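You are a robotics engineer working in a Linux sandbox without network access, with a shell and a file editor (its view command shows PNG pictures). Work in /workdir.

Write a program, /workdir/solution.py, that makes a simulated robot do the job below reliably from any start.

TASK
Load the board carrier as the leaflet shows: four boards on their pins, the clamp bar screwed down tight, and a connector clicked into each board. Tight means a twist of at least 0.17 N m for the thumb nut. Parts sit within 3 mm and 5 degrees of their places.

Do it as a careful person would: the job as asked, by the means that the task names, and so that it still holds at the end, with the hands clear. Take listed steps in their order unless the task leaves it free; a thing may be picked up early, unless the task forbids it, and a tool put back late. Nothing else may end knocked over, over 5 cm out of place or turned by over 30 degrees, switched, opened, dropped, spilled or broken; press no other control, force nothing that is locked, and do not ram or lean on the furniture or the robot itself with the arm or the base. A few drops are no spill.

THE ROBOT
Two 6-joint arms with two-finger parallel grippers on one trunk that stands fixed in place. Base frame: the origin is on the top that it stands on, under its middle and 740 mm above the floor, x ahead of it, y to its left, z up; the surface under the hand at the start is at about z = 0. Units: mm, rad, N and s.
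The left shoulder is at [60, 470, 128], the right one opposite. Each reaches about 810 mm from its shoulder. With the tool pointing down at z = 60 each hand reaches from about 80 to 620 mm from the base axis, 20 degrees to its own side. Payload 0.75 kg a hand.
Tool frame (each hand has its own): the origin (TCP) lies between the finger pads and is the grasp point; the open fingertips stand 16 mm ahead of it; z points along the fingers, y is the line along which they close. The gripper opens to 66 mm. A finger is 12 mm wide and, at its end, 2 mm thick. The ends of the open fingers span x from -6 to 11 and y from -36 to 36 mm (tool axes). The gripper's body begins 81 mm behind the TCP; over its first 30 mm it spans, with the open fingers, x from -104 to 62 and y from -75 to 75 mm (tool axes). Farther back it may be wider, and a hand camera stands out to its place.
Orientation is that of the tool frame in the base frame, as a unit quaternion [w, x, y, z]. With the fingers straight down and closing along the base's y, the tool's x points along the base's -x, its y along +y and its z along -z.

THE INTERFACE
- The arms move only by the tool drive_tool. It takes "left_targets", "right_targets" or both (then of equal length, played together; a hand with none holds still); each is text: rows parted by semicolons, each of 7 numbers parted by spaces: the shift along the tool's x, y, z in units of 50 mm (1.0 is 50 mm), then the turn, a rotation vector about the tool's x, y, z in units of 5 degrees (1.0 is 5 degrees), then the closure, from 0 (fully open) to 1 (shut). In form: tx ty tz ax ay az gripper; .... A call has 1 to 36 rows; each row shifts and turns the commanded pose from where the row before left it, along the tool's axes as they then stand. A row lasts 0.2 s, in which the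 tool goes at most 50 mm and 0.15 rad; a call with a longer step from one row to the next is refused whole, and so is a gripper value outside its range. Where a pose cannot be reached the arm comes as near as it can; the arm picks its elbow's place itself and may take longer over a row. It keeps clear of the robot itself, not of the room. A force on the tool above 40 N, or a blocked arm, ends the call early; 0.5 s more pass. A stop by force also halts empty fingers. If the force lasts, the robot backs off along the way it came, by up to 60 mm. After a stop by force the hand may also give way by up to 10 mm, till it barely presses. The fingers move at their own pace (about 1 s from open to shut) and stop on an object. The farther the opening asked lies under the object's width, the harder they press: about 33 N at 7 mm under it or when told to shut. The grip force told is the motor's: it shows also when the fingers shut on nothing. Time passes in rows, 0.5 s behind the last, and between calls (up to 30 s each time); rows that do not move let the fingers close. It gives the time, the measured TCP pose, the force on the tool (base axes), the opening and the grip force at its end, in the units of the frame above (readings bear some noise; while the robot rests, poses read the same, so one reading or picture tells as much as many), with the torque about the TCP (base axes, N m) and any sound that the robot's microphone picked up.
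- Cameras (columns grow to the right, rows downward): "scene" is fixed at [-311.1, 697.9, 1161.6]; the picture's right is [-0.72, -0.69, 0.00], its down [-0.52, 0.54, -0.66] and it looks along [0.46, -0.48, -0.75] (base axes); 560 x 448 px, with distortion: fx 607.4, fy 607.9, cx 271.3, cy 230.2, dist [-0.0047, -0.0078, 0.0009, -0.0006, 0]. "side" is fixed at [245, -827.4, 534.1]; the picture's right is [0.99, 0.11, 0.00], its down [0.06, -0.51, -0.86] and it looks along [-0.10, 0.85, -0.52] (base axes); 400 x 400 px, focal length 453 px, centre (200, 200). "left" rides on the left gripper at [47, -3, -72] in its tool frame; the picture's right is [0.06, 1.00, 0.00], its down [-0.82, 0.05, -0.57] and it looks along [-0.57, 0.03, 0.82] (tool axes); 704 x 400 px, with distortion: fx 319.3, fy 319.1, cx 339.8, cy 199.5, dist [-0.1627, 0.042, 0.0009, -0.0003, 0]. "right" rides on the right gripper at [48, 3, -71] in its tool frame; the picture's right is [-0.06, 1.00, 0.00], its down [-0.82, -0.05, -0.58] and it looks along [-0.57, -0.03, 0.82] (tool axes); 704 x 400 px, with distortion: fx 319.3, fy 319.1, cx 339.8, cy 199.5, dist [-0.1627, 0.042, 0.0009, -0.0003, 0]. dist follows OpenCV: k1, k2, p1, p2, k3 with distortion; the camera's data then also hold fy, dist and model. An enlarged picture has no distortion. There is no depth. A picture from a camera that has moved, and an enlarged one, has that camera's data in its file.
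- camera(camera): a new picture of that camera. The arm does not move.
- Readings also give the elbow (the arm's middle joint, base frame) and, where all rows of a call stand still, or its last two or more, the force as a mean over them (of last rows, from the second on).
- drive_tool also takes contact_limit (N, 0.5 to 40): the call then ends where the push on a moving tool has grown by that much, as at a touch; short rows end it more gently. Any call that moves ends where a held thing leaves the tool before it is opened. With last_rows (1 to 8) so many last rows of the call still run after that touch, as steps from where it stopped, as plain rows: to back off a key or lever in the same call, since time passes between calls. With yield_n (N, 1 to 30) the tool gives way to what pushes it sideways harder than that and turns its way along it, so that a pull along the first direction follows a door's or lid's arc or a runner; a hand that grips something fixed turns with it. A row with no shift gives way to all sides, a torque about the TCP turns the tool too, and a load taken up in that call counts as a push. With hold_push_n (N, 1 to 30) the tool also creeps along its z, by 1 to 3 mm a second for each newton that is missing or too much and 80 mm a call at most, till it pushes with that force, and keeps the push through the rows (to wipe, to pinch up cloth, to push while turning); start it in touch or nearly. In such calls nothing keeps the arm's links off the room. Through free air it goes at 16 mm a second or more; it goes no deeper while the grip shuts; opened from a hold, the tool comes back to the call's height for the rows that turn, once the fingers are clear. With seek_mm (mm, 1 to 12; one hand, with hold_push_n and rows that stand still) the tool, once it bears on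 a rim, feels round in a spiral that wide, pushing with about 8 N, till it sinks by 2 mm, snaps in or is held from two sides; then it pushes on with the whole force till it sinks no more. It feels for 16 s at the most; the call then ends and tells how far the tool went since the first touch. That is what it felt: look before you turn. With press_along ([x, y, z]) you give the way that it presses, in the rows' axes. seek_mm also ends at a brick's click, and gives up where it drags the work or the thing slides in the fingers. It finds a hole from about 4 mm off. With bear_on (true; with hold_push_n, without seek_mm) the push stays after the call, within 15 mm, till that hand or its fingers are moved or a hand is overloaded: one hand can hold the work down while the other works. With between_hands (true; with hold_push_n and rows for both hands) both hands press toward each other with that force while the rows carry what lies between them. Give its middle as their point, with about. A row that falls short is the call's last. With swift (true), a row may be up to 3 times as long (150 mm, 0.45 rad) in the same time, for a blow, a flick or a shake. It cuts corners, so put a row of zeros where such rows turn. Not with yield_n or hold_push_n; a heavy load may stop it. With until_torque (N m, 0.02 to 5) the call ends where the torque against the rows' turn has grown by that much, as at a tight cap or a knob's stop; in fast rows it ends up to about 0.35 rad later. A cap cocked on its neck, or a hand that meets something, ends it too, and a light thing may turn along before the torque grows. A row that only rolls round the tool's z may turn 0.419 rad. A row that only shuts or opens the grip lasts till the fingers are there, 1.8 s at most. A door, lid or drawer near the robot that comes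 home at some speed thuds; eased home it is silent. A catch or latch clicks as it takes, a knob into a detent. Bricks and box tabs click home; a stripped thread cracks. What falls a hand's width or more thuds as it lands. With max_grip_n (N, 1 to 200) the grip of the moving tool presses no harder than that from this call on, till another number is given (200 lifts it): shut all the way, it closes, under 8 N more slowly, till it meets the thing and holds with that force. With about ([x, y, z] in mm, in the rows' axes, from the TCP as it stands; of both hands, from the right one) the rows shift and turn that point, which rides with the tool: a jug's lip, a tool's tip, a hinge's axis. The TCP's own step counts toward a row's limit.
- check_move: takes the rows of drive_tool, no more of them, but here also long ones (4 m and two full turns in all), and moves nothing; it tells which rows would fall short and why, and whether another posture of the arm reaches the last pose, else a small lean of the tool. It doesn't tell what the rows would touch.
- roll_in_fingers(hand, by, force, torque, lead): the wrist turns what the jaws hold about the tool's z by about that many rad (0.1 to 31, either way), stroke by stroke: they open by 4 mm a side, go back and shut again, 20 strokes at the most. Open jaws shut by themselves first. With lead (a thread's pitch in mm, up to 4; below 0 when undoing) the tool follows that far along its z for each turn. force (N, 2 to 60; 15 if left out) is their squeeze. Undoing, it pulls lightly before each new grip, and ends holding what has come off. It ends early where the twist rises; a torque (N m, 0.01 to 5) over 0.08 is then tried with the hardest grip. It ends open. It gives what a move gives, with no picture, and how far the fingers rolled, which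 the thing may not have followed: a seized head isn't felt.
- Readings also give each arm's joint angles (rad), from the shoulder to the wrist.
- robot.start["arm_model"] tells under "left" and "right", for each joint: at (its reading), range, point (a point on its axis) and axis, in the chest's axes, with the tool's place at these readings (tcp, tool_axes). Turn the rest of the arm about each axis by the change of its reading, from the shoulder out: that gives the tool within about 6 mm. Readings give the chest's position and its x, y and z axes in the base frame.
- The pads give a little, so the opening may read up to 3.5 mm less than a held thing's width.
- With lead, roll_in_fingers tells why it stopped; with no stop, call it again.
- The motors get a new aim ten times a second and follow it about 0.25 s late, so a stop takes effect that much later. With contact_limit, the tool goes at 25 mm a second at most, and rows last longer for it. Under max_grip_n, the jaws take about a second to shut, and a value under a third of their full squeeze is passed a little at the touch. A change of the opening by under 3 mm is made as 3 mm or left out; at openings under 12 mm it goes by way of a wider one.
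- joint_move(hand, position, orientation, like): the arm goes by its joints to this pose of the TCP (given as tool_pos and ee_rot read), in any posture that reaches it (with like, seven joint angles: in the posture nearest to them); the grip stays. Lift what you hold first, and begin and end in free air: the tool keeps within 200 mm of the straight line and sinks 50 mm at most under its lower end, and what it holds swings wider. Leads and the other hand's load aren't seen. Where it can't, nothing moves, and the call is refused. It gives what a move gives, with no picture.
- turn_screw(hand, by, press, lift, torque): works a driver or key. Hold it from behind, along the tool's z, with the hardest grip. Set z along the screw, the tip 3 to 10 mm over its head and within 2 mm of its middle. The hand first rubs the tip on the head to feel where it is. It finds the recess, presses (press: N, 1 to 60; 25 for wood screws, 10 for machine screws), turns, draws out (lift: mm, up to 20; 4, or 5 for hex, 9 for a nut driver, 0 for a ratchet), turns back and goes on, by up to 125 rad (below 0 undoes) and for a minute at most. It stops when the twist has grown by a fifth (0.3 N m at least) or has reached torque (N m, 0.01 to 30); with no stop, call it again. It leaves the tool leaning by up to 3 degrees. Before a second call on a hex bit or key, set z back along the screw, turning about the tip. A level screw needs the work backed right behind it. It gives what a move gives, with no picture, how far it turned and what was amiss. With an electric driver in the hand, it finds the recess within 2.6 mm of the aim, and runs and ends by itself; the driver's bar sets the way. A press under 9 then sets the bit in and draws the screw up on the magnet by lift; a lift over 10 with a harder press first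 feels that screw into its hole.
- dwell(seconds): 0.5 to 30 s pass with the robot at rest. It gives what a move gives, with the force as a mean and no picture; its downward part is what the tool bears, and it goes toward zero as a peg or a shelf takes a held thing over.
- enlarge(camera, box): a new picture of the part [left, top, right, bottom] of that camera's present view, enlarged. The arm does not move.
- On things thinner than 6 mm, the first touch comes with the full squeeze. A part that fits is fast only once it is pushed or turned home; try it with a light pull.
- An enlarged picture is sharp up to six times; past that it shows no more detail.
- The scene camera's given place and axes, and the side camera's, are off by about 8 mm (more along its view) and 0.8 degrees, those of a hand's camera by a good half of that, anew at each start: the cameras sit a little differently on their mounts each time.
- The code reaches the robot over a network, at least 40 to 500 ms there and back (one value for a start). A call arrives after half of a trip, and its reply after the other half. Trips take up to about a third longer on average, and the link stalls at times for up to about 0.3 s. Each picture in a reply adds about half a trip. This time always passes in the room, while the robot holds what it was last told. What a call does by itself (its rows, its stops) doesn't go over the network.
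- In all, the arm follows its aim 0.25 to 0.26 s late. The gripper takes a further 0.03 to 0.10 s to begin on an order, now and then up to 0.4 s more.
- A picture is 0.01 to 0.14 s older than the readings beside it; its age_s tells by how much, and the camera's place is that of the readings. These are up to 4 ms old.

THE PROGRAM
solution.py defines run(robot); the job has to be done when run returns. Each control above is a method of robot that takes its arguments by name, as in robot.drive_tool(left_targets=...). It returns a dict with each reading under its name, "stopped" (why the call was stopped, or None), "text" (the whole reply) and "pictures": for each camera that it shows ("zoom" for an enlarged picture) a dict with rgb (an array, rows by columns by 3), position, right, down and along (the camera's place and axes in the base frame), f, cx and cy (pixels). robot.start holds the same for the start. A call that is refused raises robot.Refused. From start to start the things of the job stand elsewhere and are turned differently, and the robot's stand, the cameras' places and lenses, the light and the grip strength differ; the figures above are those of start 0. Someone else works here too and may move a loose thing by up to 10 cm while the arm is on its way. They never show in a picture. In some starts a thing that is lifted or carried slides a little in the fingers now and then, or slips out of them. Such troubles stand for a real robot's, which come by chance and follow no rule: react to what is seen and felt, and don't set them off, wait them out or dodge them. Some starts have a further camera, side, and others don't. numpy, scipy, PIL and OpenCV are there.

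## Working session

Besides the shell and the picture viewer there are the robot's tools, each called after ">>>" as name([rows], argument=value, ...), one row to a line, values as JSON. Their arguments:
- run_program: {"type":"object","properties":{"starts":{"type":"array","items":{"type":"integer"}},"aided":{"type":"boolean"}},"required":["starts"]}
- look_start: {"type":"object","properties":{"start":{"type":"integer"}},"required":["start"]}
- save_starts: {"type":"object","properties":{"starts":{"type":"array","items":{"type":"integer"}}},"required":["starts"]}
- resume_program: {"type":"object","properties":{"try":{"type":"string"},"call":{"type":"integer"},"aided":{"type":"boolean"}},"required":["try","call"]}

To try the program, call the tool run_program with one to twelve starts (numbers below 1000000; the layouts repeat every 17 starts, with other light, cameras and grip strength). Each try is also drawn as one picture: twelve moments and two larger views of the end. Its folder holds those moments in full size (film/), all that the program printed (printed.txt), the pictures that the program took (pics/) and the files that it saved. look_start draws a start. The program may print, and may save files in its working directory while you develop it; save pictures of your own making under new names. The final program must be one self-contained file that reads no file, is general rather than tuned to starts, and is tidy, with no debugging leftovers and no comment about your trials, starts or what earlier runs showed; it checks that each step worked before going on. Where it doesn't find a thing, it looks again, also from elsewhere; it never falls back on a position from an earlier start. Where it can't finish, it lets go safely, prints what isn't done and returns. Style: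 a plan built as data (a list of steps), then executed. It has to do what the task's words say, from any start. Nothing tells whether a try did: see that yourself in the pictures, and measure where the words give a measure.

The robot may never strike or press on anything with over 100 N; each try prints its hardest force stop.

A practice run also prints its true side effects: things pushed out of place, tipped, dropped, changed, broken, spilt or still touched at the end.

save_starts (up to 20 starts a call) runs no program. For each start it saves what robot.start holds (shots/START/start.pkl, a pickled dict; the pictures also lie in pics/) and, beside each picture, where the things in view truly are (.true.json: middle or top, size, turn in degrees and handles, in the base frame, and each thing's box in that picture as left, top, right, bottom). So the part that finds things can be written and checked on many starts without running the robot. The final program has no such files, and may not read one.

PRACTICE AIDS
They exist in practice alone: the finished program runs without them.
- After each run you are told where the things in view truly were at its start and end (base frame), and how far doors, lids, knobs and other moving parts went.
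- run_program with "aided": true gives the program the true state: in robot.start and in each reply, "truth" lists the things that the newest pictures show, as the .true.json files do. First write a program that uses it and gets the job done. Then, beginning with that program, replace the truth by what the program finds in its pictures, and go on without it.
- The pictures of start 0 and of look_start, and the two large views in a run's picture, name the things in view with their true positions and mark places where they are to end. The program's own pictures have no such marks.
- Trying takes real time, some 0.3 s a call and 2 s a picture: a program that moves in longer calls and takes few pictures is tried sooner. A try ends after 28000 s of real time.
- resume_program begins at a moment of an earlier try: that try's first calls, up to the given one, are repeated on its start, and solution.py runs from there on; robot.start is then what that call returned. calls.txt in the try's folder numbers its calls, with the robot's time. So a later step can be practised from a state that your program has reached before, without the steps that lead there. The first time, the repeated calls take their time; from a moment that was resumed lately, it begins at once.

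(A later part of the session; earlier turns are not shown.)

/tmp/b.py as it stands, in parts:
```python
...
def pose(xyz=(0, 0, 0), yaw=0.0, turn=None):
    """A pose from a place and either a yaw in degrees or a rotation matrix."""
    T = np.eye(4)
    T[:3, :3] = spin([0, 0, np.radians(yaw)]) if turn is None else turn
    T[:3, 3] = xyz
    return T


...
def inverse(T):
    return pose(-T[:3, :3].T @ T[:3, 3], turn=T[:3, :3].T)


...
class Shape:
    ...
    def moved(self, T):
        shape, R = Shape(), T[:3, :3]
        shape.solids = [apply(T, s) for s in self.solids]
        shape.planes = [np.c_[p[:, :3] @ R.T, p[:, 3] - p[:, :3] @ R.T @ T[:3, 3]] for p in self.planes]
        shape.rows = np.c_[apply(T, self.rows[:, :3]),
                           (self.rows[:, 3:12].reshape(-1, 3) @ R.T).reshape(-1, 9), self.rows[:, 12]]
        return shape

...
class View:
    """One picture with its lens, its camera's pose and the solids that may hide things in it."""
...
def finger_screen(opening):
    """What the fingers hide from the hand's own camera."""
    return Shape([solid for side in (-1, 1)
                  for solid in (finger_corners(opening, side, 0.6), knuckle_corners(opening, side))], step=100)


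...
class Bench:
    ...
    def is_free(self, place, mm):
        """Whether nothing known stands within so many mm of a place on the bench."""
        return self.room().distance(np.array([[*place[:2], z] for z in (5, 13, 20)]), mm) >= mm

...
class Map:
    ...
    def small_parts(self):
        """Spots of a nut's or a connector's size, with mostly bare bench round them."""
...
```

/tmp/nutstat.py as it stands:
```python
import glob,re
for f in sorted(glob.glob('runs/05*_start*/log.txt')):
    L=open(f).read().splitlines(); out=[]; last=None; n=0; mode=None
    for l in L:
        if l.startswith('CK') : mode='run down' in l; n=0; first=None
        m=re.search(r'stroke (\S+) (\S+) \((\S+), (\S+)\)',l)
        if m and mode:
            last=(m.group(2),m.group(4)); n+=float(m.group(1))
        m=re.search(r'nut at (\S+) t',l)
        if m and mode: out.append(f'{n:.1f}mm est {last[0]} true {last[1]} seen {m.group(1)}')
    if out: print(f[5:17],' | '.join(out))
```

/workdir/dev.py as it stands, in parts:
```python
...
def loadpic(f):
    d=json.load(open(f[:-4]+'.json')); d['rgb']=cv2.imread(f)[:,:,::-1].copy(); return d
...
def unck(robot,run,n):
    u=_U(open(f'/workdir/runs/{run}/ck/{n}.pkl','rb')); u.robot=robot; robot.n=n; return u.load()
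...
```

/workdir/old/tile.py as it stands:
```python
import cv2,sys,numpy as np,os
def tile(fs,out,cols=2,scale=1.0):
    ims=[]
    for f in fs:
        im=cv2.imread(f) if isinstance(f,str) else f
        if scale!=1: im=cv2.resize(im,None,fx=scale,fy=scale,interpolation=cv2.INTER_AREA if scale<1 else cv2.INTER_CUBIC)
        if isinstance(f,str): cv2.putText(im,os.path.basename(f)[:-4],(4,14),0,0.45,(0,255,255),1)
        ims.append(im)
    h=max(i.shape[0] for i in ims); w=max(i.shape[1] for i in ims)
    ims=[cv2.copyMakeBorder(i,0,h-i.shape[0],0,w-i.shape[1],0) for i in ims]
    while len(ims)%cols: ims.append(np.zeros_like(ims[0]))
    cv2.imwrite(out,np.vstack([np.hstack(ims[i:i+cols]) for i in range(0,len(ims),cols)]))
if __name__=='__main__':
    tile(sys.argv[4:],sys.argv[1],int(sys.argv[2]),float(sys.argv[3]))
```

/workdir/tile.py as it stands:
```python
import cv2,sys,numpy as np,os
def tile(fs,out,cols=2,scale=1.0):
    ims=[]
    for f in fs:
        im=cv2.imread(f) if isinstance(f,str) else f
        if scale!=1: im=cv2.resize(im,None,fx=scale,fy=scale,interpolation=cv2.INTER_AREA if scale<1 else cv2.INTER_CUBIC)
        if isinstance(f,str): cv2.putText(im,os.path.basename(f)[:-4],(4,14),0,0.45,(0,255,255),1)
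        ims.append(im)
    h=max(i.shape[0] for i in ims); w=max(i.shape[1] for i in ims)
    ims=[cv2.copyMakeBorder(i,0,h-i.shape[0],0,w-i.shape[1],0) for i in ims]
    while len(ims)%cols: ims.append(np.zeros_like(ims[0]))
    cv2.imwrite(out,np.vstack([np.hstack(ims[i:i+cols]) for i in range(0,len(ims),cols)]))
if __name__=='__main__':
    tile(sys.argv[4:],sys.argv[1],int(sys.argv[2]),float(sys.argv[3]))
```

```bash
cd /workdir; for s in 94 86 87 90 93 85; do echo "--- $s"; grep -E "^setback|NOT DONE|WALL|TRACE|^missing|twist|press " runs/051_start$s/log.txt | cut -c1-130 | head -24; done; python3 /tmp/nutstat.py | tail -6
```

```text
--- 94
      nut at 50.8 twist [0.   0.27] t 881.8 [  49.53 -160.58  109.12] F [-0.8, -0.1, -2.7] M [0.13, 0.04, -0.05] open 40.2
      nut at 51.0 twist [0.   0.18 0.27] t 943.0 [ 289.56 -264.4   107.33] F [0.4, 0.2, -3.3] M [0.14, -0.06, -0.01] open 39.7
      press 20 t 992.4 [ 265.49 -220.73   57.82] F [-0.1, -0.6, 21.3] M [-0.33, 0.11, -0.02] open 22.7
      press 20 t 1053.9 [ 100.21 -150.3    53.94] F [0.1, -2.2, 23.4] M [-0.4, -0.01, 0.05] open 22.7
      press 20 t 1102.8 [ 208.27 -199.59   53.49] F [-1.2, -3.0, 19.2] M [-0.3, 0.16, 0.0] open 22.7
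      press 20 t 1156.2 [ 153.4  -176.05   54.04] F [-0.3, -2.3, 18.3] M [-0.31, 0.09, 0.01] open 22.7
WALL 1609.5274558067322
--- 86
missing ['connector']
      nut at 50.0 twist [0.   0.29] t 1023.5 [ 301.71 -140.5   107.09] F [0.4, 1.2, -4.6] M [0.08, -0.09, -0.01] open 39.7
      nut at 51.9 twist [0.   0.17 0.2  0.27] t 1102.2 [325.48 131.9  108.54] F [0.8, 0.1, -3.4] M [-0.07, -0.09, 0.0] open 39.7
      press 20 t 1174.3 [282.63 -94.6   54.94] F [0.4, 0.1, 15.2] M [-0.16, 0.08, -0.01] open 22.9
      press 25 t 1175.7 [282.   -94.87  53.72] F [-1.0, -1.1, 21.9] M [-0.23, 0.18, -0.02] open 22.9
      press 20 t 1229.1 [288.6  -35.    54.21] F [-0.4, -1.9, 18.7] M [-0.27, 0.07, 0.03] open 22.9
      press 25 t 1230.4 [288.55 -35.02  53.91] F [-0.2, -2.2, 23.5] M [-0.31, 0.07, 0.05] open 22.9
      press 30 t 1231.8 [288.57 -35.27  52.46] F [-0.4, -2.1, 29.5] M [-0.41, 0.09, 0.08] open 22.9
      press 20 t 1314.1 [291.09  26.    53.83] F [-0.6, 0.0, 15.6] M [-0.25, 0.21, -0.02] open 22.9
setback at 'connector clicked into board 1': no connector was found
   TRACE next_leg:167 < install:293 < plug_in:17 < carry_out:71
missing ['connector']
setback at 'connector clicked into board 1': no connector was found
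   TRACE next_leg:167 < install:293 < plug_in:17 < carry_out:71
missing ['connector']
setback at 'connector clicked into board 1': no connector was found
   TRACE next_leg:167 < install:293 < plug_in:17 < carry_out:71
missing ['connector']
setback at 'connector clicked into board 1': no connector was found
   TRACE next_leg:167 < install:293 < plug_in:17 < carry_out:71
missing ['connector']
setback at 'connector clicked into board 1': no connector was found
   TRACE next_leg:167 < install:293 < plug_in:17 < carry_out:71
missing ['connector']
--- 87
setback at 'board 1 on its pins': the left hand was stopped: stopped in row 21 (left hand): the held thing left the tool; the comm
   TRACE play:92 < travel:114 < lodge:172 < carry:277 < install:299 < carry_out:71
setback at 'board 1 on its pins': the board is not seen where it should be
   TRACE seen:7 < see_held:33 < look_at_seat:67 < lodge:173 < carry:277 < install:299 < carry_out:71
      nut at 52.4 twist [0.   0.28] t 1100.0 [ 337.62 -138.93  107.07] F [-0.3, -0.1, -2.8] M [0.11, -0.09, -0.01] open 39.8
      nut at 51.1 twist [0.   0.18 0.28] t 1166.6 [331.64 133.4  105.53] F [1.6, -0.6, -4.6] M [-0.1, -0.05, -0.04] open 39.8
      press 20 t 1216.2 [310.14 -96.48  55.26] F [-1.6, -1.4, 15.7] M [-0.21, 0.15, -0.06] open 23.0
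      press 20 t 1265.9 [311.89 -35.33  54.91] F [-1.8, -2.8, 18.2] M [-0.34, 0.16, -0.02] open 23.0
      press 20 t 1339.7 [309.43  25.45  55.7 ] F [0.3, -1.5, 17.0] M [-0.26, 0.16, -0.06] open 23.0
      press 25 t 1341.1 [309.19  24.8   54.64] F [-0.8, -1.7, 21.2] M [-0.29, 0.12, -0.02] open 23.0
      press 20 t 1412.7 [301.69  85.52  54.68] F [-2.3, 0.1, 14.6] M [-0.26, 0.08, -0.12] open 23.0
      press 25 t 1414.0 [301.34  84.7   53.6 ] F [-1.9, -1.3, 20.1] M [-0.36, 0.07, -0.11] open 23.0
WALL 2087.2803695201874
--- 90
      nut at 52.4 twist [0.   0.25] t 763.9 [130.98 164.83 105.69] F [0.4, -0.3, -3.4] M [-0.12, 0.02, 0.02] open 39.8
      nut at 51.8 twist [0.   0.14 0.21 0.27] t 851.2 [209.25 -92.39 108.41] F [0.1, 0.9, -2.5] M [0.07, -0.07, 0.04] open 39.6
      press 20 t 904.0 [225.69 -45.15  53.64] F [-0.3, -7.6, 19.7] M [-0.29, 0.16, 0.04] open 22.8
      press 20 t 973.3 [204.5   13.42  55.55] F [-1.4, 6.1, 19.4] M [0.44, 0.08, -0.04] open 22.8
      press 20 t 1034.2 [186.97  68.67  54.2 ] F [-0.2, 0.0, 17.5] M [-0.16, 0.12, 0.03] open 22.8
      press 25 t 1035.4 [187.    68.33  53.05] F [-0.8, 0.4, 21.3] M [-0.24, 0.04, 0.01] open 22.8
      press 20 t 1154.4 [168.77 127.27  56.48] F [0.4, -0.9, 14.6] M [0.16, 0.12, -0.02] open 22.8
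WALL 1770.0457935333252
--- 93
setback at 'thumb nut 2 run down': the nut does not run down its stud
   TRACE run_down:101 < carry_out:71
setback at 'thumb nut 2 run down': the nut does not run down its stud
   TRACE run_down:101 < carry_out:71
setback at 'thumb nut 2 run down': the nut does not run down its stud
   TRACE run_down:101 < carry_out:71
      nut at 54.3 twist [0.   0.13 0.14 0.19 0.21 0.21 0.26] t 1370.4 [ 96.15 -74.03 112.74] F [-0.6, 0.0, -3.5] M [0.15, -0.05, 0
setback at 'thumb nut 2 tight': the nut is not screwed down tight
   TRACE tighten:131 < carry_out:71
      nut at 54.9 twist [0.   0.23 0.26] t 1514.0 [ 93.92 -76.38 108.14] F [-0.4, -0.2, -2.7] M [0.11, -0.02, 0.01] open 39.9
setback at 'thumb nut 2 tight': the nut is not screwed down tight
   TRACE tighten:131 < carry_out:71
      nut at 54.1 twist [0.   0.25] t 1653.4 [ 93.75 -75.23 110.05] F [1.7, 0.8, -3.3] M [0.13, -0.05, 0.01] open 39.5
setback at 'thumb nut 2 tight': the nut is not screwed down tight
   TRACE tighten:131 < carry_out:71
      nut at 53.9 twist [0.   0.23 0.26] t 1805.3 [ 95.25 -75.18 110.92] F [0.2, 0.2, -3.7] M [0.16, -0.01, -0.01] open 39.5
setback at 'thumb nut 2 tight': the nut is not screwed down tight
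   TRACE tighten:131 < carry_out:71
      nut at 54.9 twist [0.   0.28] t 1941.7 [ 95.54 -71.63 110.14] F [-0.2, 1.4, -3.1] M [0.14, -0.04, -0.01] open 39.5
setback at 'thumb nut 2 tight': the nut is not screwed down tight
   TRACE tighten:131 < carry_out:71
      nut at 53.8 twist [0.   0.19 0.27] t 2092.8 [ 95.57 -73.48 109.05] F [-0.1, 0.7, -3.6] M [0.13, -0.03, -0.01] open 39.5
setback at 'thumb nut 2 tight': the nut is not screwed down tight
   TRACE tighten:131 < carry_out:71
--- 85
      nut at 52.3 twist [0.  0.3] t 854.5 [ 260.97 -179.43  108.01] F [0.1, 0.5, -3.3] M [0.05, -0.09, 0.01] open 39.9
      nut at 51.2 twist [0.   0.21 0.22 0.03 0.27] t 944.8 [266.73  94.31 108.36] F [0.2, -0.7, -4.3] M [-0.16, -0.04, -0.01] open
      press 20 t 989.9 [ 239.51 -134.54   55.81] F [-1.8, -1.9, 20.0] M [-0.21, 0.21, -0.01] open 23.2
      press 20 t 1036.2 [239.63 -73.73  55.17] F [-1.7, -1.6, 17.5] M [-0.23, 0.23, -0.06] open 23.2
      press 20 t 1097.8 [239.58 -12.97  56.36] F [-0.2, -2.8, 18.6] M [-0.19, 0.19, -0.04] open 23.2
      press 20 t 1153.5 [238.85  46.72  55.1 ] F [-1.1, -0.8, 15.5] M [-0.31, 0.11, -0.09] open 23.2
WALL 1605.1412687301636
051_start85/ 5.0mm est 52.3 true 53.0 seen 52.1 | 5.0mm est 53.5 true 53.0 seen 53.5
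051_start86/ 4.7mm est 53.2 true 53.0 seen 53.1 | 5.7mm est 51.0 true 52.0 seen 50.3
051_start87/ 4.6mm est 52.7 true 53.0 seen 52.5 | 5.0mm est 53.1 true 53.0 seen 53.0
051_start90/ 4.1mm est 52.9 true 54.0 seen 52.3 | 4.1mm est 54.3 true 53.0 seen 54.3
051_start93/ 6.5mm est 51.5 true 51.0 seen 50.5 | 1.2mm est 55.7 true 57.0 seen 56.0 | 0.3mm est 56.1 true 56.0 seen 55.8 | 0.1mm est 56.2 true 56.0 seen 55.4 | 0.1mm est 55.9 true 56.0 seen 55.1
051_start94/ 4.8mm est 52.2 true 53.0 seen 51.7 | 4.1mm est 52.7 true 54.0 seen 52.9
```

```bash
cd /workdir; awk '/^CK .* clamp bar/,/CK .* thumb nut 2 on/' runs/051_start93/log.txt | grep -vE "take \[|drive_tool" | cut -c1-150 | tail -48
```

```text
      lower 2.0 t 576.3 [ 0.24  0.2  -0.98  0.39 -0.24  0.01] F [-1.8, -3.3, 19.8] M [-0.37, 0.08, -0.06] open 15.2
      stands t 576.3 [ 0.24  0.2  -0.98  0.39 -0.24  0.01] F [-1.8, -3.3, 19.8] M [-0.37, 0.08, -0.06] open 15.2
      slack [ 0.1 -0.4  0.1] opened [ 0.4 -0.2  0.2]
106 see_resti r carri f=0.54 L=1942 at [ 140.4 -199.7   -0.7] yaw 104.6 tilt 0.4 d [-0.8  0.1 -0.7  0.1 -0.4 -0.1] 0.5s
107 see_resti r bar f=0.84 L=321 at [ 130.3 -206.6   45.3] yaw 104.7 tilt 0.1 d [ 1.8 -3.8  3.5 -0.1 -0.   0.1] 0.1s
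      seated t 586.7 [ 1.8  -3.8   3.52 -0.22  0.33  0.08] F [-0.8, 0.9, -4.0] M [0.16, -0.03, 0.02] open 32.3
done: clamp bar on the studs
CK 322 thumb nut 1 on its stud
== nut right 24 (0, 0) 0.0 True 0 322
108 see_resti r nut f=0.68 L=133 at [ 376.4 -509.5    0.6] yaw 1.0 tilt 0.0 d [-0.2  0.1  0.6  0.  -0.   0.1] 0.2s
109 see_resti r nut f=0.69 L=132 at [ 375.9 -509.7    1.1] yaw 1.0 tilt 0.1 d [-0.5 -0.1  0.4  0.   0.1  0. ] 0.1s
110 see_held r nut f=0.75 L=100 at [ 160.2 -332.4   86.7] yaw 104.2 tilt 1.7 d [ 0.7  0.3  0.4 -1.2 -0.2  0. ] 0.1s
111 see_resti r carri f=0.55 L=896 at [ 140.9 -199.1   -0.1] yaw 104.7 tilt 0.0 d [ 0.5  0.6 -0.1  0.   0.   0.1] 0.3s
112 see_held r nut f=0.74 L=100 at [ 162.  -330.1   72.6] yaw 104.9 tilt 0.0 d [-0.   0.2 -0.2  0.4 -0.   0. ] 0.1s
113 see_resti r carri f=0.55 L=875 at [ 140.8 -199.1   -0. ] yaw 104.8 tilt 0.1 d [-0.1  0.  -0.   0.   0.1  0.1] 0.3s
      lined t 630.1 [-0.67  0.51 12.86 -0.05 -0.03 -0.09] F [-0.2, 0.2, 3.5] M [-0.13, 0.1, -0.01] open 21.7
      lower 2.5 t 632.4 [-0.05  0.59  9.84 -0.07 -0.09 -0.13] F [-0.7, -0.8, 6.2] M [-0.13, 0.14, -0.03] open 21.7
      lower 2.5 t 633.7 [ 0.16  0.16  6.9  -0.13 -0.18 -0.08] F [-0.2, -0.5, 2.6] M [-0.12, 0.07, -0.03] open 21.7
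      lower 2.5 t 635.0 [-0.15 -0.07  5.87 -0.14 -0.16 -0.07] F [-0.7, -0.1, 12.7] M [-0.21, 0.09, 0.01] open 21.7
      lower 2.5 t 636.2 [-0.42  0.12  4.55  0.04 -0.18  0.04] F [-3.1, -3.8, 19.4] M [-0.21, 0.13, 0.04] open 21.7
      stands t 636.2 [-0.42  0.12  4.55  0.04 -0.18  0.04] F [-3.1, -3.8, 19.4] M [-0.21, 0.13, 0.04] open 21.7
114 see_held r nut f=0.74 L=101 at [ 162.7 -330.2   58.1] yaw 104.8 tilt 1.3 d [ 0.2 -0.5  1.1 -1.3 -0.2  0. ] 0.1s
115 see_resti r carri f=0.52 L=897 at [ 140.7 -199.1    0. ] yaw 104.7 tilt 0.2 d [-0.2 -0.   0.   0.   0.2 -0. ] 0.5s
      looked t 636.2 [-0.13 -0.32  5.66 -1.24 -0.51  0.11] F [-3.1, -3.8, 19.4] M [-0.21, 0.13, 0.04] open 21.7
      slack [0.  0.1 0.1] opened [-0.5  0.5  0.1]
116 see_resti r carri f=0.52 L=1472 at [ 142.6 -199.1   -0.6] yaw 104.8 tilt 1.0 d [ 1.9  0.  -0.6  0.5 -0.9  0. ] 0.4s
117 see_resti r nut f=0.65 L=133 at [ 163.5 -330.1   57.8] yaw 104.6 tilt 0.1 d [-0.3  0.3  1.4  0.  -0.1 -0.1] 0.1s
      seated t 648.4 [-0.39  0.22  6.81 -0.52  0.79 -0.14] F [0.4, 1.2, -2.3] M [0.14, -0.06, -0.02] open 39.5
done: thumb nut 1 on its stud
CK 360 thumb nut 1 run down
118 see_resti r carri f=0.61 L=1866 at [ 140.4 -199.     2.4] yaw 105.0 tilt 1.7 d [-2.2  0.1  2.4  1.6  0.6  0.2] 0.4s
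119 see_nut r nut f=0.50 L=133 at [ 162.7 -330.2   58.1] yaw 105.0 tilt 1.4 d [-0.6  0.8  8.6 -0.2 -0.2 -0. ] 0.1s
      stroke 0.63 57.4 (170.0, 57.0) t 669.2 [ 162.58 -330.09   78.52] F [3.2, 4.9, 0.8] M [-0.05, -0.03, 0.05] open 23.2
      stroke 0.64 56.8 (-58.0, 56.0) t 679.9 [ 162.65 -330.16   77.77] F [1.3, 2.3, -0.2] M [0.01, -0.17, 0.03] open 23.2
      stroke 0.63 56.2 (73.0, 56.0) t 688.2 [ 163.08 -330.75   77.46] F [-0.4, -1.7, 0.3] M [0.04, -0.17, 0.05] open 23.2
      stroke 0.64 55.5 (-156.0, 55.0) t 696.7 [ 163.02 -330.73   77.3 ] F [-1.3, -2.0, 1.1] M [0.12, -0.22, 0.04] open 23.2
      stroke 0.63 54.9 (-33.0, 54.0) t 706.2 [ 161.87 -329.67   77.34] F [0.8, 3.6, -0.7] M [0.01, 0.05, 0.0] open 21.7
      stroke 0.63 54.3 (99.0, 54.0) t 714.4 [ 161.98 -330.16   76.95] F [2.6, 4.2, -1.4] M [-0.01, 0.02, 0.03] open 21.7
      stroke 0.63 53.6 (-128.0, 53.0) t 725.1 [ 162.53 -330.37   76.39] F [-1.1, 0.1, 0.1] M [-0.01, 0.06, -0.03] open 21.7
      stroke 0.64 53.0 (7.0, 52.0) t 735.1 [ 161.58 -329.28   76.  ] F [0.1, 1.8, -0.1] M [0.01, 0.16, 0.02] open 21.7
      stroke 0.63 52.4 (142.0, 52.0) t 744.3 [ 161.8  -329.54   75.79] F [0.2, -0.1, -0.7] M [-0.03, 0.11, 0.0] open 21.7
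      stroke 0.63 51.7 (-84.0, 51.0) t 755.5 [ 161.96 -329.7    71.99] F [0.4, 3.3, 3.5] M [0.0, 0.01, 0.02] open 21.7
      stroke 0.20 51.5 (-148.0, 51.0) t 765.4 [ 162.45 -331.2    71.46] F [-0.8, -1.5, 1.1] M [-0.12, 0.01, -0.14] open 21.7
120 see_resti r carri f=0.54 L=1119 at [ 140.9 -199.    -0.3] yaw 104.7 tilt 0.1 d [ 0.5 -0.  -0.3  0.   0.1 -0.3] 0.4s
121 see_nut r nut f=0.67 L=133 at [ 162.5 -329.8   50.5] yaw 104.7 tilt 0.3 d [-0.3 -0.   0.  -0.3 -0.2  0. ] 0.2s
      nut at 50.5 t 770.8 [ 161.21 -332.26  107.05] F [1.4, 0.4, -3.5] M [0.17, -0.02, -0.01] open 39.5
done: thumb nut 1 run down
CK 419 thumb nut 2 on its stud
```

```bash
cd /workdir; awk '/^CK .* carrier and/,/^done: carrier/' runs/051_start86/log.txt | grep -E "nut|conne" | cut -c1-100 | head -60;  awk '/^setback/{n++} n==1' runs/051_start86/log.txt | grep -E "nut|conne" | grep -E " at \[ ?3[4-7]" | cut -c1-100 | head
```

```text
 26 inspect l nut f=0.88 L=136 at [192.3 103.7  -0.1] yaw 45.5 tilt 0.2 d [ 0.9 -0.2 -0.1  0.1  0.2 
 27 confirm l nut f=0.84 L=136 at [192.2 103.7  -0.4] yaw 45.4 tilt 0.3 d [-0.   0.  -0.3 -0.   0.1 
 28 inspect l conne f=0.20 L=333 at [192.5 102.4   0.7] yaw 7.0 tilt 0.5 d [  1.2  -1.5   0.7   0.3 
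 29 inspect l nut f=0.23 L=136 at [421.1 628.7   0.3] yaw 43.5 tilt 0.1 d [-0.7  2.9  0.3  0.1 -0.  
 30 inspect l conne f=0.63 L=323 at [419.8 628.9   0.4] yaw -83.8 tilt 0.3 d [  -2.     3.2    0.4  
 31 confirm l conne f=0.65 L=323 at [419.6 628.8   0.4] yaw -83.9 tilt 0.2 d [-0.2 -0.2 -0.  -0.1  0
 32 inspect r nut f=0.23 L=135 at [ 357.8 -299.9    0. ] yaw 0.7 tilt 0.0 d [-2.2  0.1  0.  -0.  -0.
 33 inspect r conne f=0.54 L=323 at [ 360.3 -299.1   -0.3] yaw -71.8 tilt 0.6 d [  0.3   0.9  -0.3  
 34 confirm r conne f=0.59 L=323 at [ 360.7 -298.9   -0.6] yaw -72.1 tilt 0.6 d [ 0.3  0.1 -0.3 -0.3
 35 inspect r nut f=0.24 L=135 at [178.1 -46.4  -0.8] yaw 44.5 tilt 0.1 d [-0.5 -4.7 -0.8 -0.1  0.1 
 36 inspect r conne f=0.59 L=288 at [176.4 -47.   -0.5] yaw 115.3 tilt 0.5 d [-2.2 -5.2 -0.5  0.4 -0
 37 confirm r conne f=0.54 L=288 at [176.4 -47.2  -0.5] yaw 115.2 tilt 0.5 d [-0.  -0.2 -0.  -0.1  0
 38 inspect r nut f=0.83 L=137 at [ 174.2 -248.2   -1.2] yaw -0.1 tilt 0.2 d [ -3.8 -14.2  -1.2   0.
 39 confirm r nut f=0.84 L=137 at [ 174.5 -247.8   -1.9] yaw -0.1 tilt 0.1 d [ 0.2  0.4 -0.7 -0.2  0
 40 inspect r conne f=0.18 L=304 at [ 171.1 -255.8    1. ] yaw 143.0 tilt 0.3 d [ -6.9 -21.8   1.   
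 41 inspect r nut f=0.03 L=131 at [ 671.5 -394.6    0.4] yaw 0.1 tilt 0.0 d [35.5  3.4  0.4 -0.   0.
 42 inspect r conne f=0.02 L=349 at [ 654.9 -374.     0.4] yaw 110.8 tilt 0.0 d [ 18.9  24.    0.4  
 43 inspect l nut f=0.01 L=132 at [651.1 158.5   0.5] yaw 45.0 tilt 0.0 d [ 19.9 -28.9   0.5   0.   
 44 inspect l conne f=0.03 L=310 at [653.8 154.4   0.8] yaw 106.3 tilt 0.0 d [ 22.7 -33.    0.8  -0.
 45 inspect r nut f=0.23 L=136 at [ 255.4 -267.7    0.1] yaw -1.9 tilt 0.1 d [-0.6 -9.7  0.1  0.  -0
 46 inspect r conne f=0.61 L=306 at [ 256.  -267.3   -0.5] yaw 125.7 tilt 1.0 d [ -0.   -9.3  -0.5  
 47 confirm r conne f=0.62 L=306 at [ 256.1 -267.2   -0.6] yaw 125.7 tilt 0.9 d [ 0.2  0.1 -0.1  0. 
 48 inspect r nut f=0.08 L=129 at [ 647.1 -335.4    0.2] yaw 0.0 tilt 0.0 d [-10.9  26.6   0.2  -0. 
 49 inspect r conne f=0.05 L=324 at [ 654.3 -332.5    0.5] yaw 178.0 tilt 0.1 d [ -3.7  29.5   0.5  
 50 inspect l nut f=0.25 L=137 at [306.  575.8  -0.1] yaw -0.4 tilt 0.1 d [-4.   5.8 -0.1  0.1 -0.  
 51 inspect l conne f=0.24 L=308 at [300.5 576.8  -0.9] yaw 89.6 tilt 0.5 d [-9.5  6.8 -0.9  0.2  0.
 52 inspect l nut f=0.17 L=136 at [365.8 507.8  -0.2] yaw 44.4 tilt 0.1 d [ -7.9 -21.7  -0.2   0.   
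 53 inspect l conne f=0.17 L=266 at [353.8 514.8   0.4] yaw -0.2 tilt 0.4 d [-20.  -14.8   0.4   0.4
 54 inspect l nut f=0.17 L=137 at [289.7 409.   -0.4] yaw 44.3 tilt 0.1 d [10.7  2.5 -0.4 -0.  -0.1 
 55 inspect l conne f=0.22 L=277 at [294.4 402.6  -0.3] yaw 1.9 tilt 0.5 d [ 15.4  -4.   -0.3   0.5 
 56 inspect l nut f=0.15 L=137 at [368.9 408.8  -0.4] yaw 44.9 tilt 0.1 d [ 0.8  3.6 -0.4 -0.1  0.  
 57 inspect l conne f=0.17 L=280 at [344.8 402.2  -0.3] yaw -0.1 tilt 0.9 d [-23.3  -2.9  -0.3  -0.8
 58 inspect l nut f=0.24 L=137 at [418.4 628.6  -0.2] yaw 44.4 tilt 0.1 d [-3.5  2.8 -0.2 -0.1  0.  
 59 inspect l conne f=0.65 L=321 at [420.3 628.9   0.2] yaw -83.9 tilt 0.4 d [  -1.6    3.2    0.2  
 60 confirm l conne f=0.65 L=322 at [420.2 628.8   0.7] yaw -84.0 tilt 0.2 d [-0.  -0.1  0.5 -0.2  0
 61 inspect r nut f=0.02 L=131 at [ 651.4 -363.9    0.5] yaw -0.0 tilt 0.0 d [15.4 34.1  0.5  0.   0
 62 inspect r conne f=0.03 L=358 at [ 658.8 -376.9    0.5] yaw -61.1 tilt 0.0 d [ 22.8  21.1   0.5  
 63 inspect l nut f=0.01 L=131 at [650.2 157.5   0.5] yaw 45.0 tilt 0.0 d [ 19.1 -29.9   0.5   0.   
 64 inspect l conne f=0.03 L=350 at [651.9 154.1   0.4] yaw 84.5 tilt 0.0 d [ 20.7 -33.2   0.4   0. 
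 65 inspect r nut f=0.08 L=128 at [ 657.1 -336.3    0.2] yaw 0.0 tilt 0.0 d [-0.9 25.7  0.2 -0.   0.
 66 inspect r conne f=0.05 L=355 at [ 649.8 -332.5    0.5] yaw -2.5 tilt 0.0 d [-8.2 29.5  0.5 -0.  
 67 inspect l nut f=0.25 L=138 at [304.8 575.7  -0.5] yaw 2.4 tilt 0.0 d [-5.2  5.7 -0.5 -0.   0.   
 68 inspect l conne f=0.23 L=306 at [300.4 576.6  -0.8] yaw 89.4 tilt 0.1 d [-9.6  6.6 -0.8 -0.1 -0.
 69 inspect l nut f=0.16 L=136 at [366.  508.   -0.6] yaw 44.3 tilt 0.1 d [ -7.7 -21.6  -0.6   0.   
 70 inspect l conne f=0.16 L=287 at [353.7 514.8   0.9] yaw -0.3 tilt 0.1 d [-20.  -14.8   0.9   0. 
 71 inspect l nut f=0.16 L=137 at [368.9 408.7  -0.2] yaw 45.5 tilt 0.1 d [-0.6  2.2 -0.2 -0.1  0.1 
 72 inspect l conne f=0.18 L=299 at [347.2 402.5  -0.3] yaw 179.7 tilt 0.7 d [-22.3  -4.   -0.3   0.
 73 fit_falle l conne f=0.64 L=322 at [420.1 629.1   0.3] yaw -83.4 tilt 0.6 d [ -0.9   1.4 -13.7   
 74 fit_falle l conne f=0.38 L=375 at [414.6 629.    4.9] yaw -83.0 tilt 89.8 d [ -6.4  21.5 -15.1  
 75 fit_falle l conne f=0.41 L=367 at [416.5 629.6   2.5] yaw 95.0 tilt 97.4 d [ -4.5 -15.2 -20.5  -
 76 fit_falle l conne f=0.22 L=315 at [409.9 631.2  23. ] yaw -1.3 tilt 92.4 d [ -29.9    3.5   -3.5
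 77 fit_falle l conne f=0.29 L=286 at [444.  646.6  -8.1] yaw 73.1 tilt 90.9 d [  42.    18.9  -34.1
 78 fit_falle l conne f=0.24 L=319 at [430.6 640.2  -0.6] yaw -153.6 tilt 118.3 d [ 26.   12.5 -32. 
 79 fit_falle l conne f=0.64 L=322 at [419.9 629.    0.7] yaw -83.6 tilt 0.6 d [-0.2 -0.1  0.4 -0.  
 80 fit_falle l conne f=0.63 L=322 at [419.7 628.8  -0. ] yaw -83.6 tilt 0.4 d [ -0.1  -1.4 -14.    
 81 fit_falle l conne f=0.34 L=375 at [414.6 628.2   4.3] yaw -82.2 tilt 89.8 d [ -5.3  18.2 -15.7  
 82 fit_falle l conne f=0.37 L=367 at [415.1 629.1   4.2] yaw 94.3 tilt 97.8 d [ -4.8 -18.1 -18.7  -
 83 fit_falle l conne f=0.23 L=317 at [428.  646.4   5.1] yaw -116.4 tilt 91.9 d [-10.6  16.3 -21.4 
 84 fit_falle l conne f=0.27 L=285 at [442.7 645.5  -6.7] yaw 51.4 tilt 91.3 d [  41.9   15.4  -32.7
 85 fit_falle l conne f=0.22 L=268 at [439.3 642.2   7. ] yaw 11.7 tilt 117.0 d [  35.9   12.   -24.
302 inspect l nut f=0.16 L=136 at [368.7 508.8  -0.4] yaw 44.1 tilt 0.1 d [ -2.3 -18.   -0.4   0.1  
303 inspect l conne f=0.16 L=290 at [349.6 515.    1.2] yaw 179.6 tilt 0.4 d [-21.3 -11.8   1.2  -0.
306 inspect l nut f=0.08 L=137 at [356.7 233.1  -0.5] yaw 45.0 tilt 0.1 d [-4.4 24.6 -0.5 -0.   0.  
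312 inspect l nut f=0.16 L=135 at [340.9 600.    0.3] yaw 46.4 tilt 0.1 d [-6.   9.6  0.3 -0.  -0.  
313 inspect l conne f=0.17 L=325 at [347.8 599.7  -0.1] yaw -90.4 tilt 0.1 d [   1.     9.3   -0.1  
314 inspect l nut f=0.16 L=136 at [369.1 409.1   0.3] yaw 45.9 tilt 0.0 d [-0.4  5.4  0.3  0.  -0.  
315 inspect l conne f=0.17 L=274 at [351.7 402.5  -0.4] yaw -0.6 tilt 1.0 d [-17.8  -1.3  -0.4   1. 
318 inspect l nut f=0.13 L=137 at [346.3 328.5  -0.2] yaw 44.8 tilt 0.0 d [-20.3  -1.7  -0.2   0.   
319 inspect l conne f=0.23 L=322 at [366.2 326.7   0.1] yaw -92.5 tilt 0.2 d [  -0.5   -3.5    0.1  
330 inspect l conne f=0.03 L=246 at [ 37.3 715.8   0. ] yaw -82.6 tilt 0.0 d [  -5.5   13.7    0.   
```

```bash
cd /workdir; cat > t15.py <<'E'
from dev import *
def load(run_,lo,hi):
    fs=[f for f in sorted(glob.glob(f'runs/{run_}/pics/*.png')) if lo<=int(os.path.basename(f).split('_')[0])<=hi and ('left' in f or 'right' in f)]
    views=[]
    for f in fs:
        v=View(loadpic(f)); v.camera=v.told
        mount=pose((47,0,-72),turn=np.array([[0,1,0],[-.82,0,-.57],[-.57,0,.82]]).T)
        v.screen=finger_screen(0).moved(v.told@inverse(mount)); views.append(v)
    return views,fs
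if __name__=='__main__':
    views,fs=load(sys.argv[1],int(sys.argv[2]),int(sys.argv[3]))
    m=Map(views,12)
    for s,T in m.small_parts(): print(round(s,3),T[:2,3])
    cv2.imwrite('v/a.png',cv2.resize((m.foreign[::-1,::-1]*255).astype(np.uint8),None,fx=1.5,fy=1.5)); print([os.path.basename(f) for f in fs])
E
python3 t15.py 051_start86 10 45; python3 tile.py v/b.png 2 0.8 $(ls runs/051_start86/pics/0[234]*_right.png | head -4)
```

```text
0.954 [182. 114.]
0.943 [407.68 639.88]
0.926 [ 370. -254.]
0.879 [167.26 -27.62]
0.86 [ 369.5  -294.91]
0.853 [ 166. -214.]
0.784 [ 448.69 -181.77]
0.748 [423.24 101.07]
0.696 [638. 182.]
0.668 [298. 586.]
0.655 [ 243.63 -234.1 ]
0.607 [501.02 464.52]
0.605 [414.  16.]
0.6 [352.53 149.15]
0.597 [256.36 154.81]
0.584 [211.11 228.35]
0.584 [363.84 539.48]
0.584 [506.68   9.15]
0.582 [263.43 413.61]
0.581 [349.7  219.86]
['013_left.png', '015_left.png', '017_left.png', '020_left.png', '023_left.png', '030_right.png', '032_right.png', '035_right.png', '037_right.png', '040_right.png']
```

View /workdir/v/a.png

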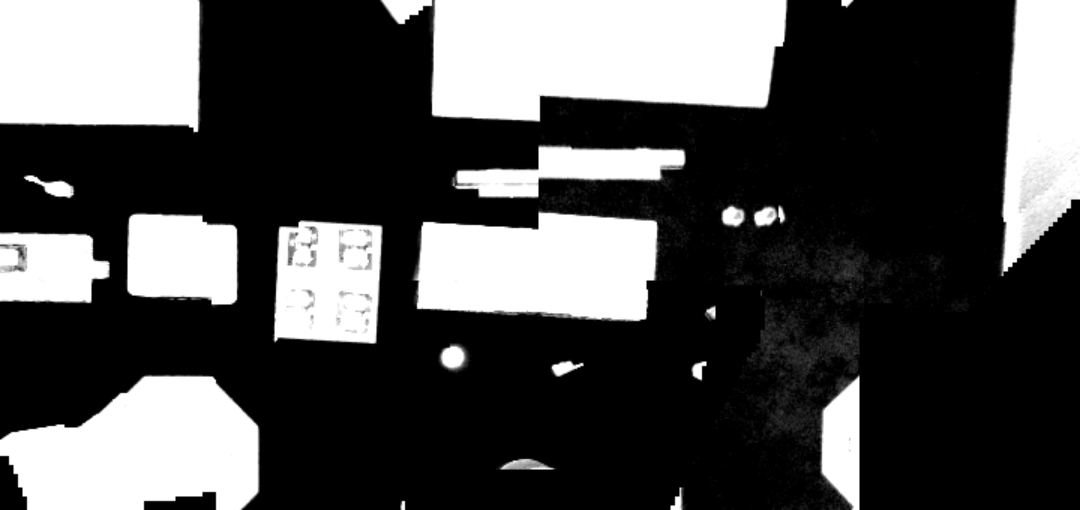

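View /workdir/v/b.png

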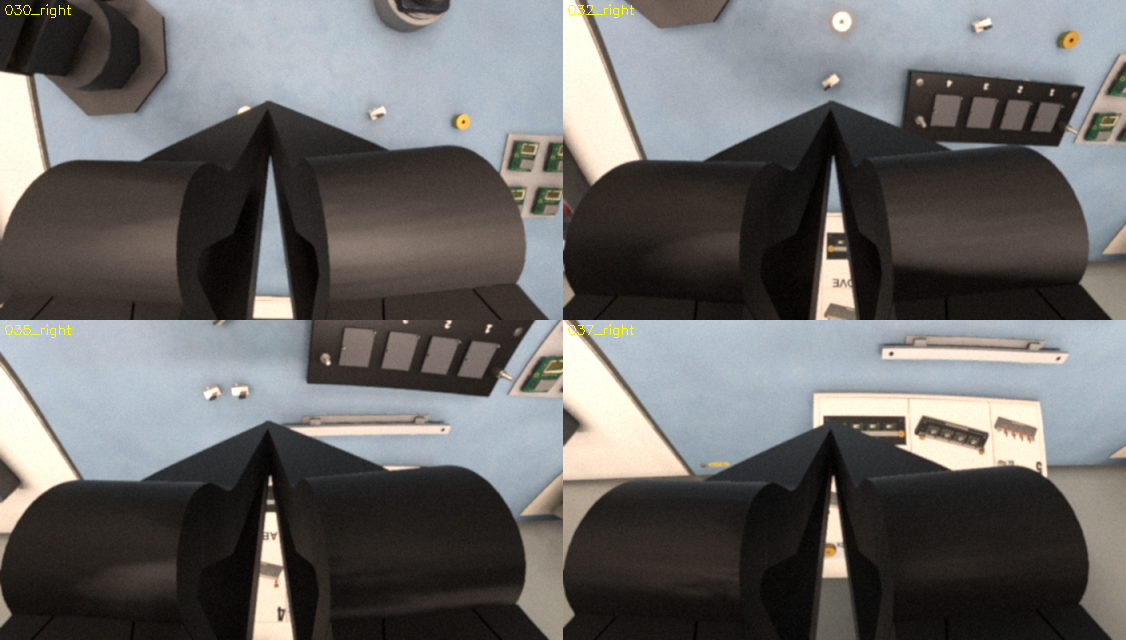

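```bash
cd /workdir; ls runs/051_start86/ck | sort -n | head -4 | tr '\n' ' '; cat > t16.py <<'E'
from dev import *
class R: start=None
r=R(); n=sorted(int(os.path.basename(f)[:-4]) for f in glob.glob(f'runs/{sys.argv[1]}/ck/*'))[2]
b,plan=unck(r,sys.argv[1],n); m=b.map
for s,T in m.small_parts(): print(round(s,3),T[:2,3],b.is_free(T[:3,3],10))
cv2.imwrite('v/a.png',cv2.resize((np.dstack([m.foreign,m.foreign,np.maximum(m.foreign,0.5-m.shown)])[::-1,::-1]*255).astype(np.uint8),None,fx=1.5,fy=1.5))
print(np.degrees(b.hands[1].offsets),np.degrees(b.hands[0].offsets))
E
python3 t16.py 051_start86; cat src/c_view.py | head -70
```

```text
0.pkl 7.pkl 157.pkl 194.pkl 0.957 [191.31 103.9 ] False
0.945 [421.82 625.74] True
0.927 [ 360. -300.] False
0.875 [178.58 -41.77] False
0.862 [ 178. -234.] False
0.838 [ 636. -398.] True
0.791 [ 437.38 -184.6 ] False
0.742 [434.55  86.93] False
0.741 [631.13 187.34] True
0.706 [ 256. -258.] False
0.678 [ 658. -362.] True
0.668 [310. 570.] True
0.632 [373.74 529.58] True
0.598 [278.99 406.54] True
0.589 [515.16 456.04] False
0.587 [267.67 143.5 ] False
0.586 [368.08 405.13] True
0.584 [229.49 337.24] False
0.581 [361.01 208.55] False
0.58 [ 253.53 -153.49] False
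[-1.15 -0.42  1.04  1.61 -0.26 -1.19] [ 0.05 -0.16  0.54 -0.1  -2.25 -0.18]


# ---------------------------------------------------------------- pictures

class View:
    """One picture with its lens, its camera's pose and the solids that may hide things in it."""

    def __init__(self, picture):
        self.rgb = picture["rgb"].astype(np.float32)
        self.size = np.array(self.rgb.shape[1::-1])
        self.focal = np.array([picture["f"], picture.get("fy", picture["f"])])
        self.centre = np.array([picture["cx"], picture["cy"]]) - 0.5
        self.dist = np.array(picture.get("dist", np.zeros(5)), float)
        axes = np.array([picture["right"], picture["down"], picture["along"]]).T
        self.told = pose(picture["position"], turn=Rotation.from_matrix(axes).as_matrix())
        self.tone = cv2.GaussianBlur(np.sqrt(self.rgb + 12) * 16, (0, 0), 0.7)
        self.camera, self.screen, self.maps = self.told, Shape(), {}

    @property
    def eye(self):
        return self.camera[:3, 3]

    def depth(self, points):
        return (points - self.eye) @ self.camera[:3, 2]

    def project(self, points):
        local = (points - self.eye) @ self.camera[:3, :3]
        depth = np.maximum(local[..., 2], 1e-3)
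        x, y = np.clip(local[..., 0] / depth, -3, 3), np.clip(local[..., 1] / depth, -3, 3)
        k1, k2, p1, p2 = self.dist[:4]
        r = x * x + y * y
        s = 1 + k1 * r + k2 * r * r
        bent = np.stack([x * s + 2 * p1 * x * y + p2 * (r + 2 * x * x),
                         y * s + p1 * (r + 2 * y * y) + 2 * p2 * x * y], -1)
        return bent * self.focal + self.centre

    def inside(self, pixels, margin=2):
        return np.all((pixels > margin) & (pixels < self.size - 1 - margin), axis=-1)

    def shows(self, points, grow=0.0):
        shown = self.inside(self.project(points), 3) & (self.depth(points) > 20)
        shown[shown] = ~self.screen.hides(self.eye, points[shown], grow)
        return shown

    def sample(self, image, pixels):
        return cv2.remap(image, pixels.astype(np.float32), None, cv2.INTER_LINEAR, borderMode=cv2.BORDER_REPLICATE)

    def edges(self, shape, T):
        """The shape's edge points that show in this picture, in the shape's frame."""
        rows = shape.edges(apply(inverse(T), self.eye))
        return rows[self.shows(apply(T, rows[:, :3]))]

    def across(self, rows, T):
        """Pixels of edge points, their unit normals, and the pixels per mm along the edge."""
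        pixels = self.project(apply(T, rows[:, :3]))
        along = (self.project(apply(T, rows[:, :3] + 0.1 * rows[:, 3:6])) - pixels) * 10
        scale = np.maximum(norm(along, 1), 1e-6)
        return pixels, along[:, ::-1] * [-1, 1] / scale[:, None], scale

    def steps(self, pixels, normals, reach):
        """Strength of the picture's steps at whole-pixel offsets along the normals."""
        offsets = np.arange(-reach - 2, reach + 3)
        line = pixels[:, None] + normals[:, None] * offsets[:, None]
        side = (normals[:, ::-1] * [1.5, -1.5])[:, None]
        tone = sum(self.sample(self.tone, line + k * side) for k in (-1, 0, 1)) / 3
        return norm(tone[:, 2:] - tone[:, :-2], 2) / np.sqrt(3)

    def match(self, pixels, normals, reach):
        """For each edge point, the offset in pixels to the step that suits it best, and its strength."""
        power = self.steps(pixels, normals, reach)
```

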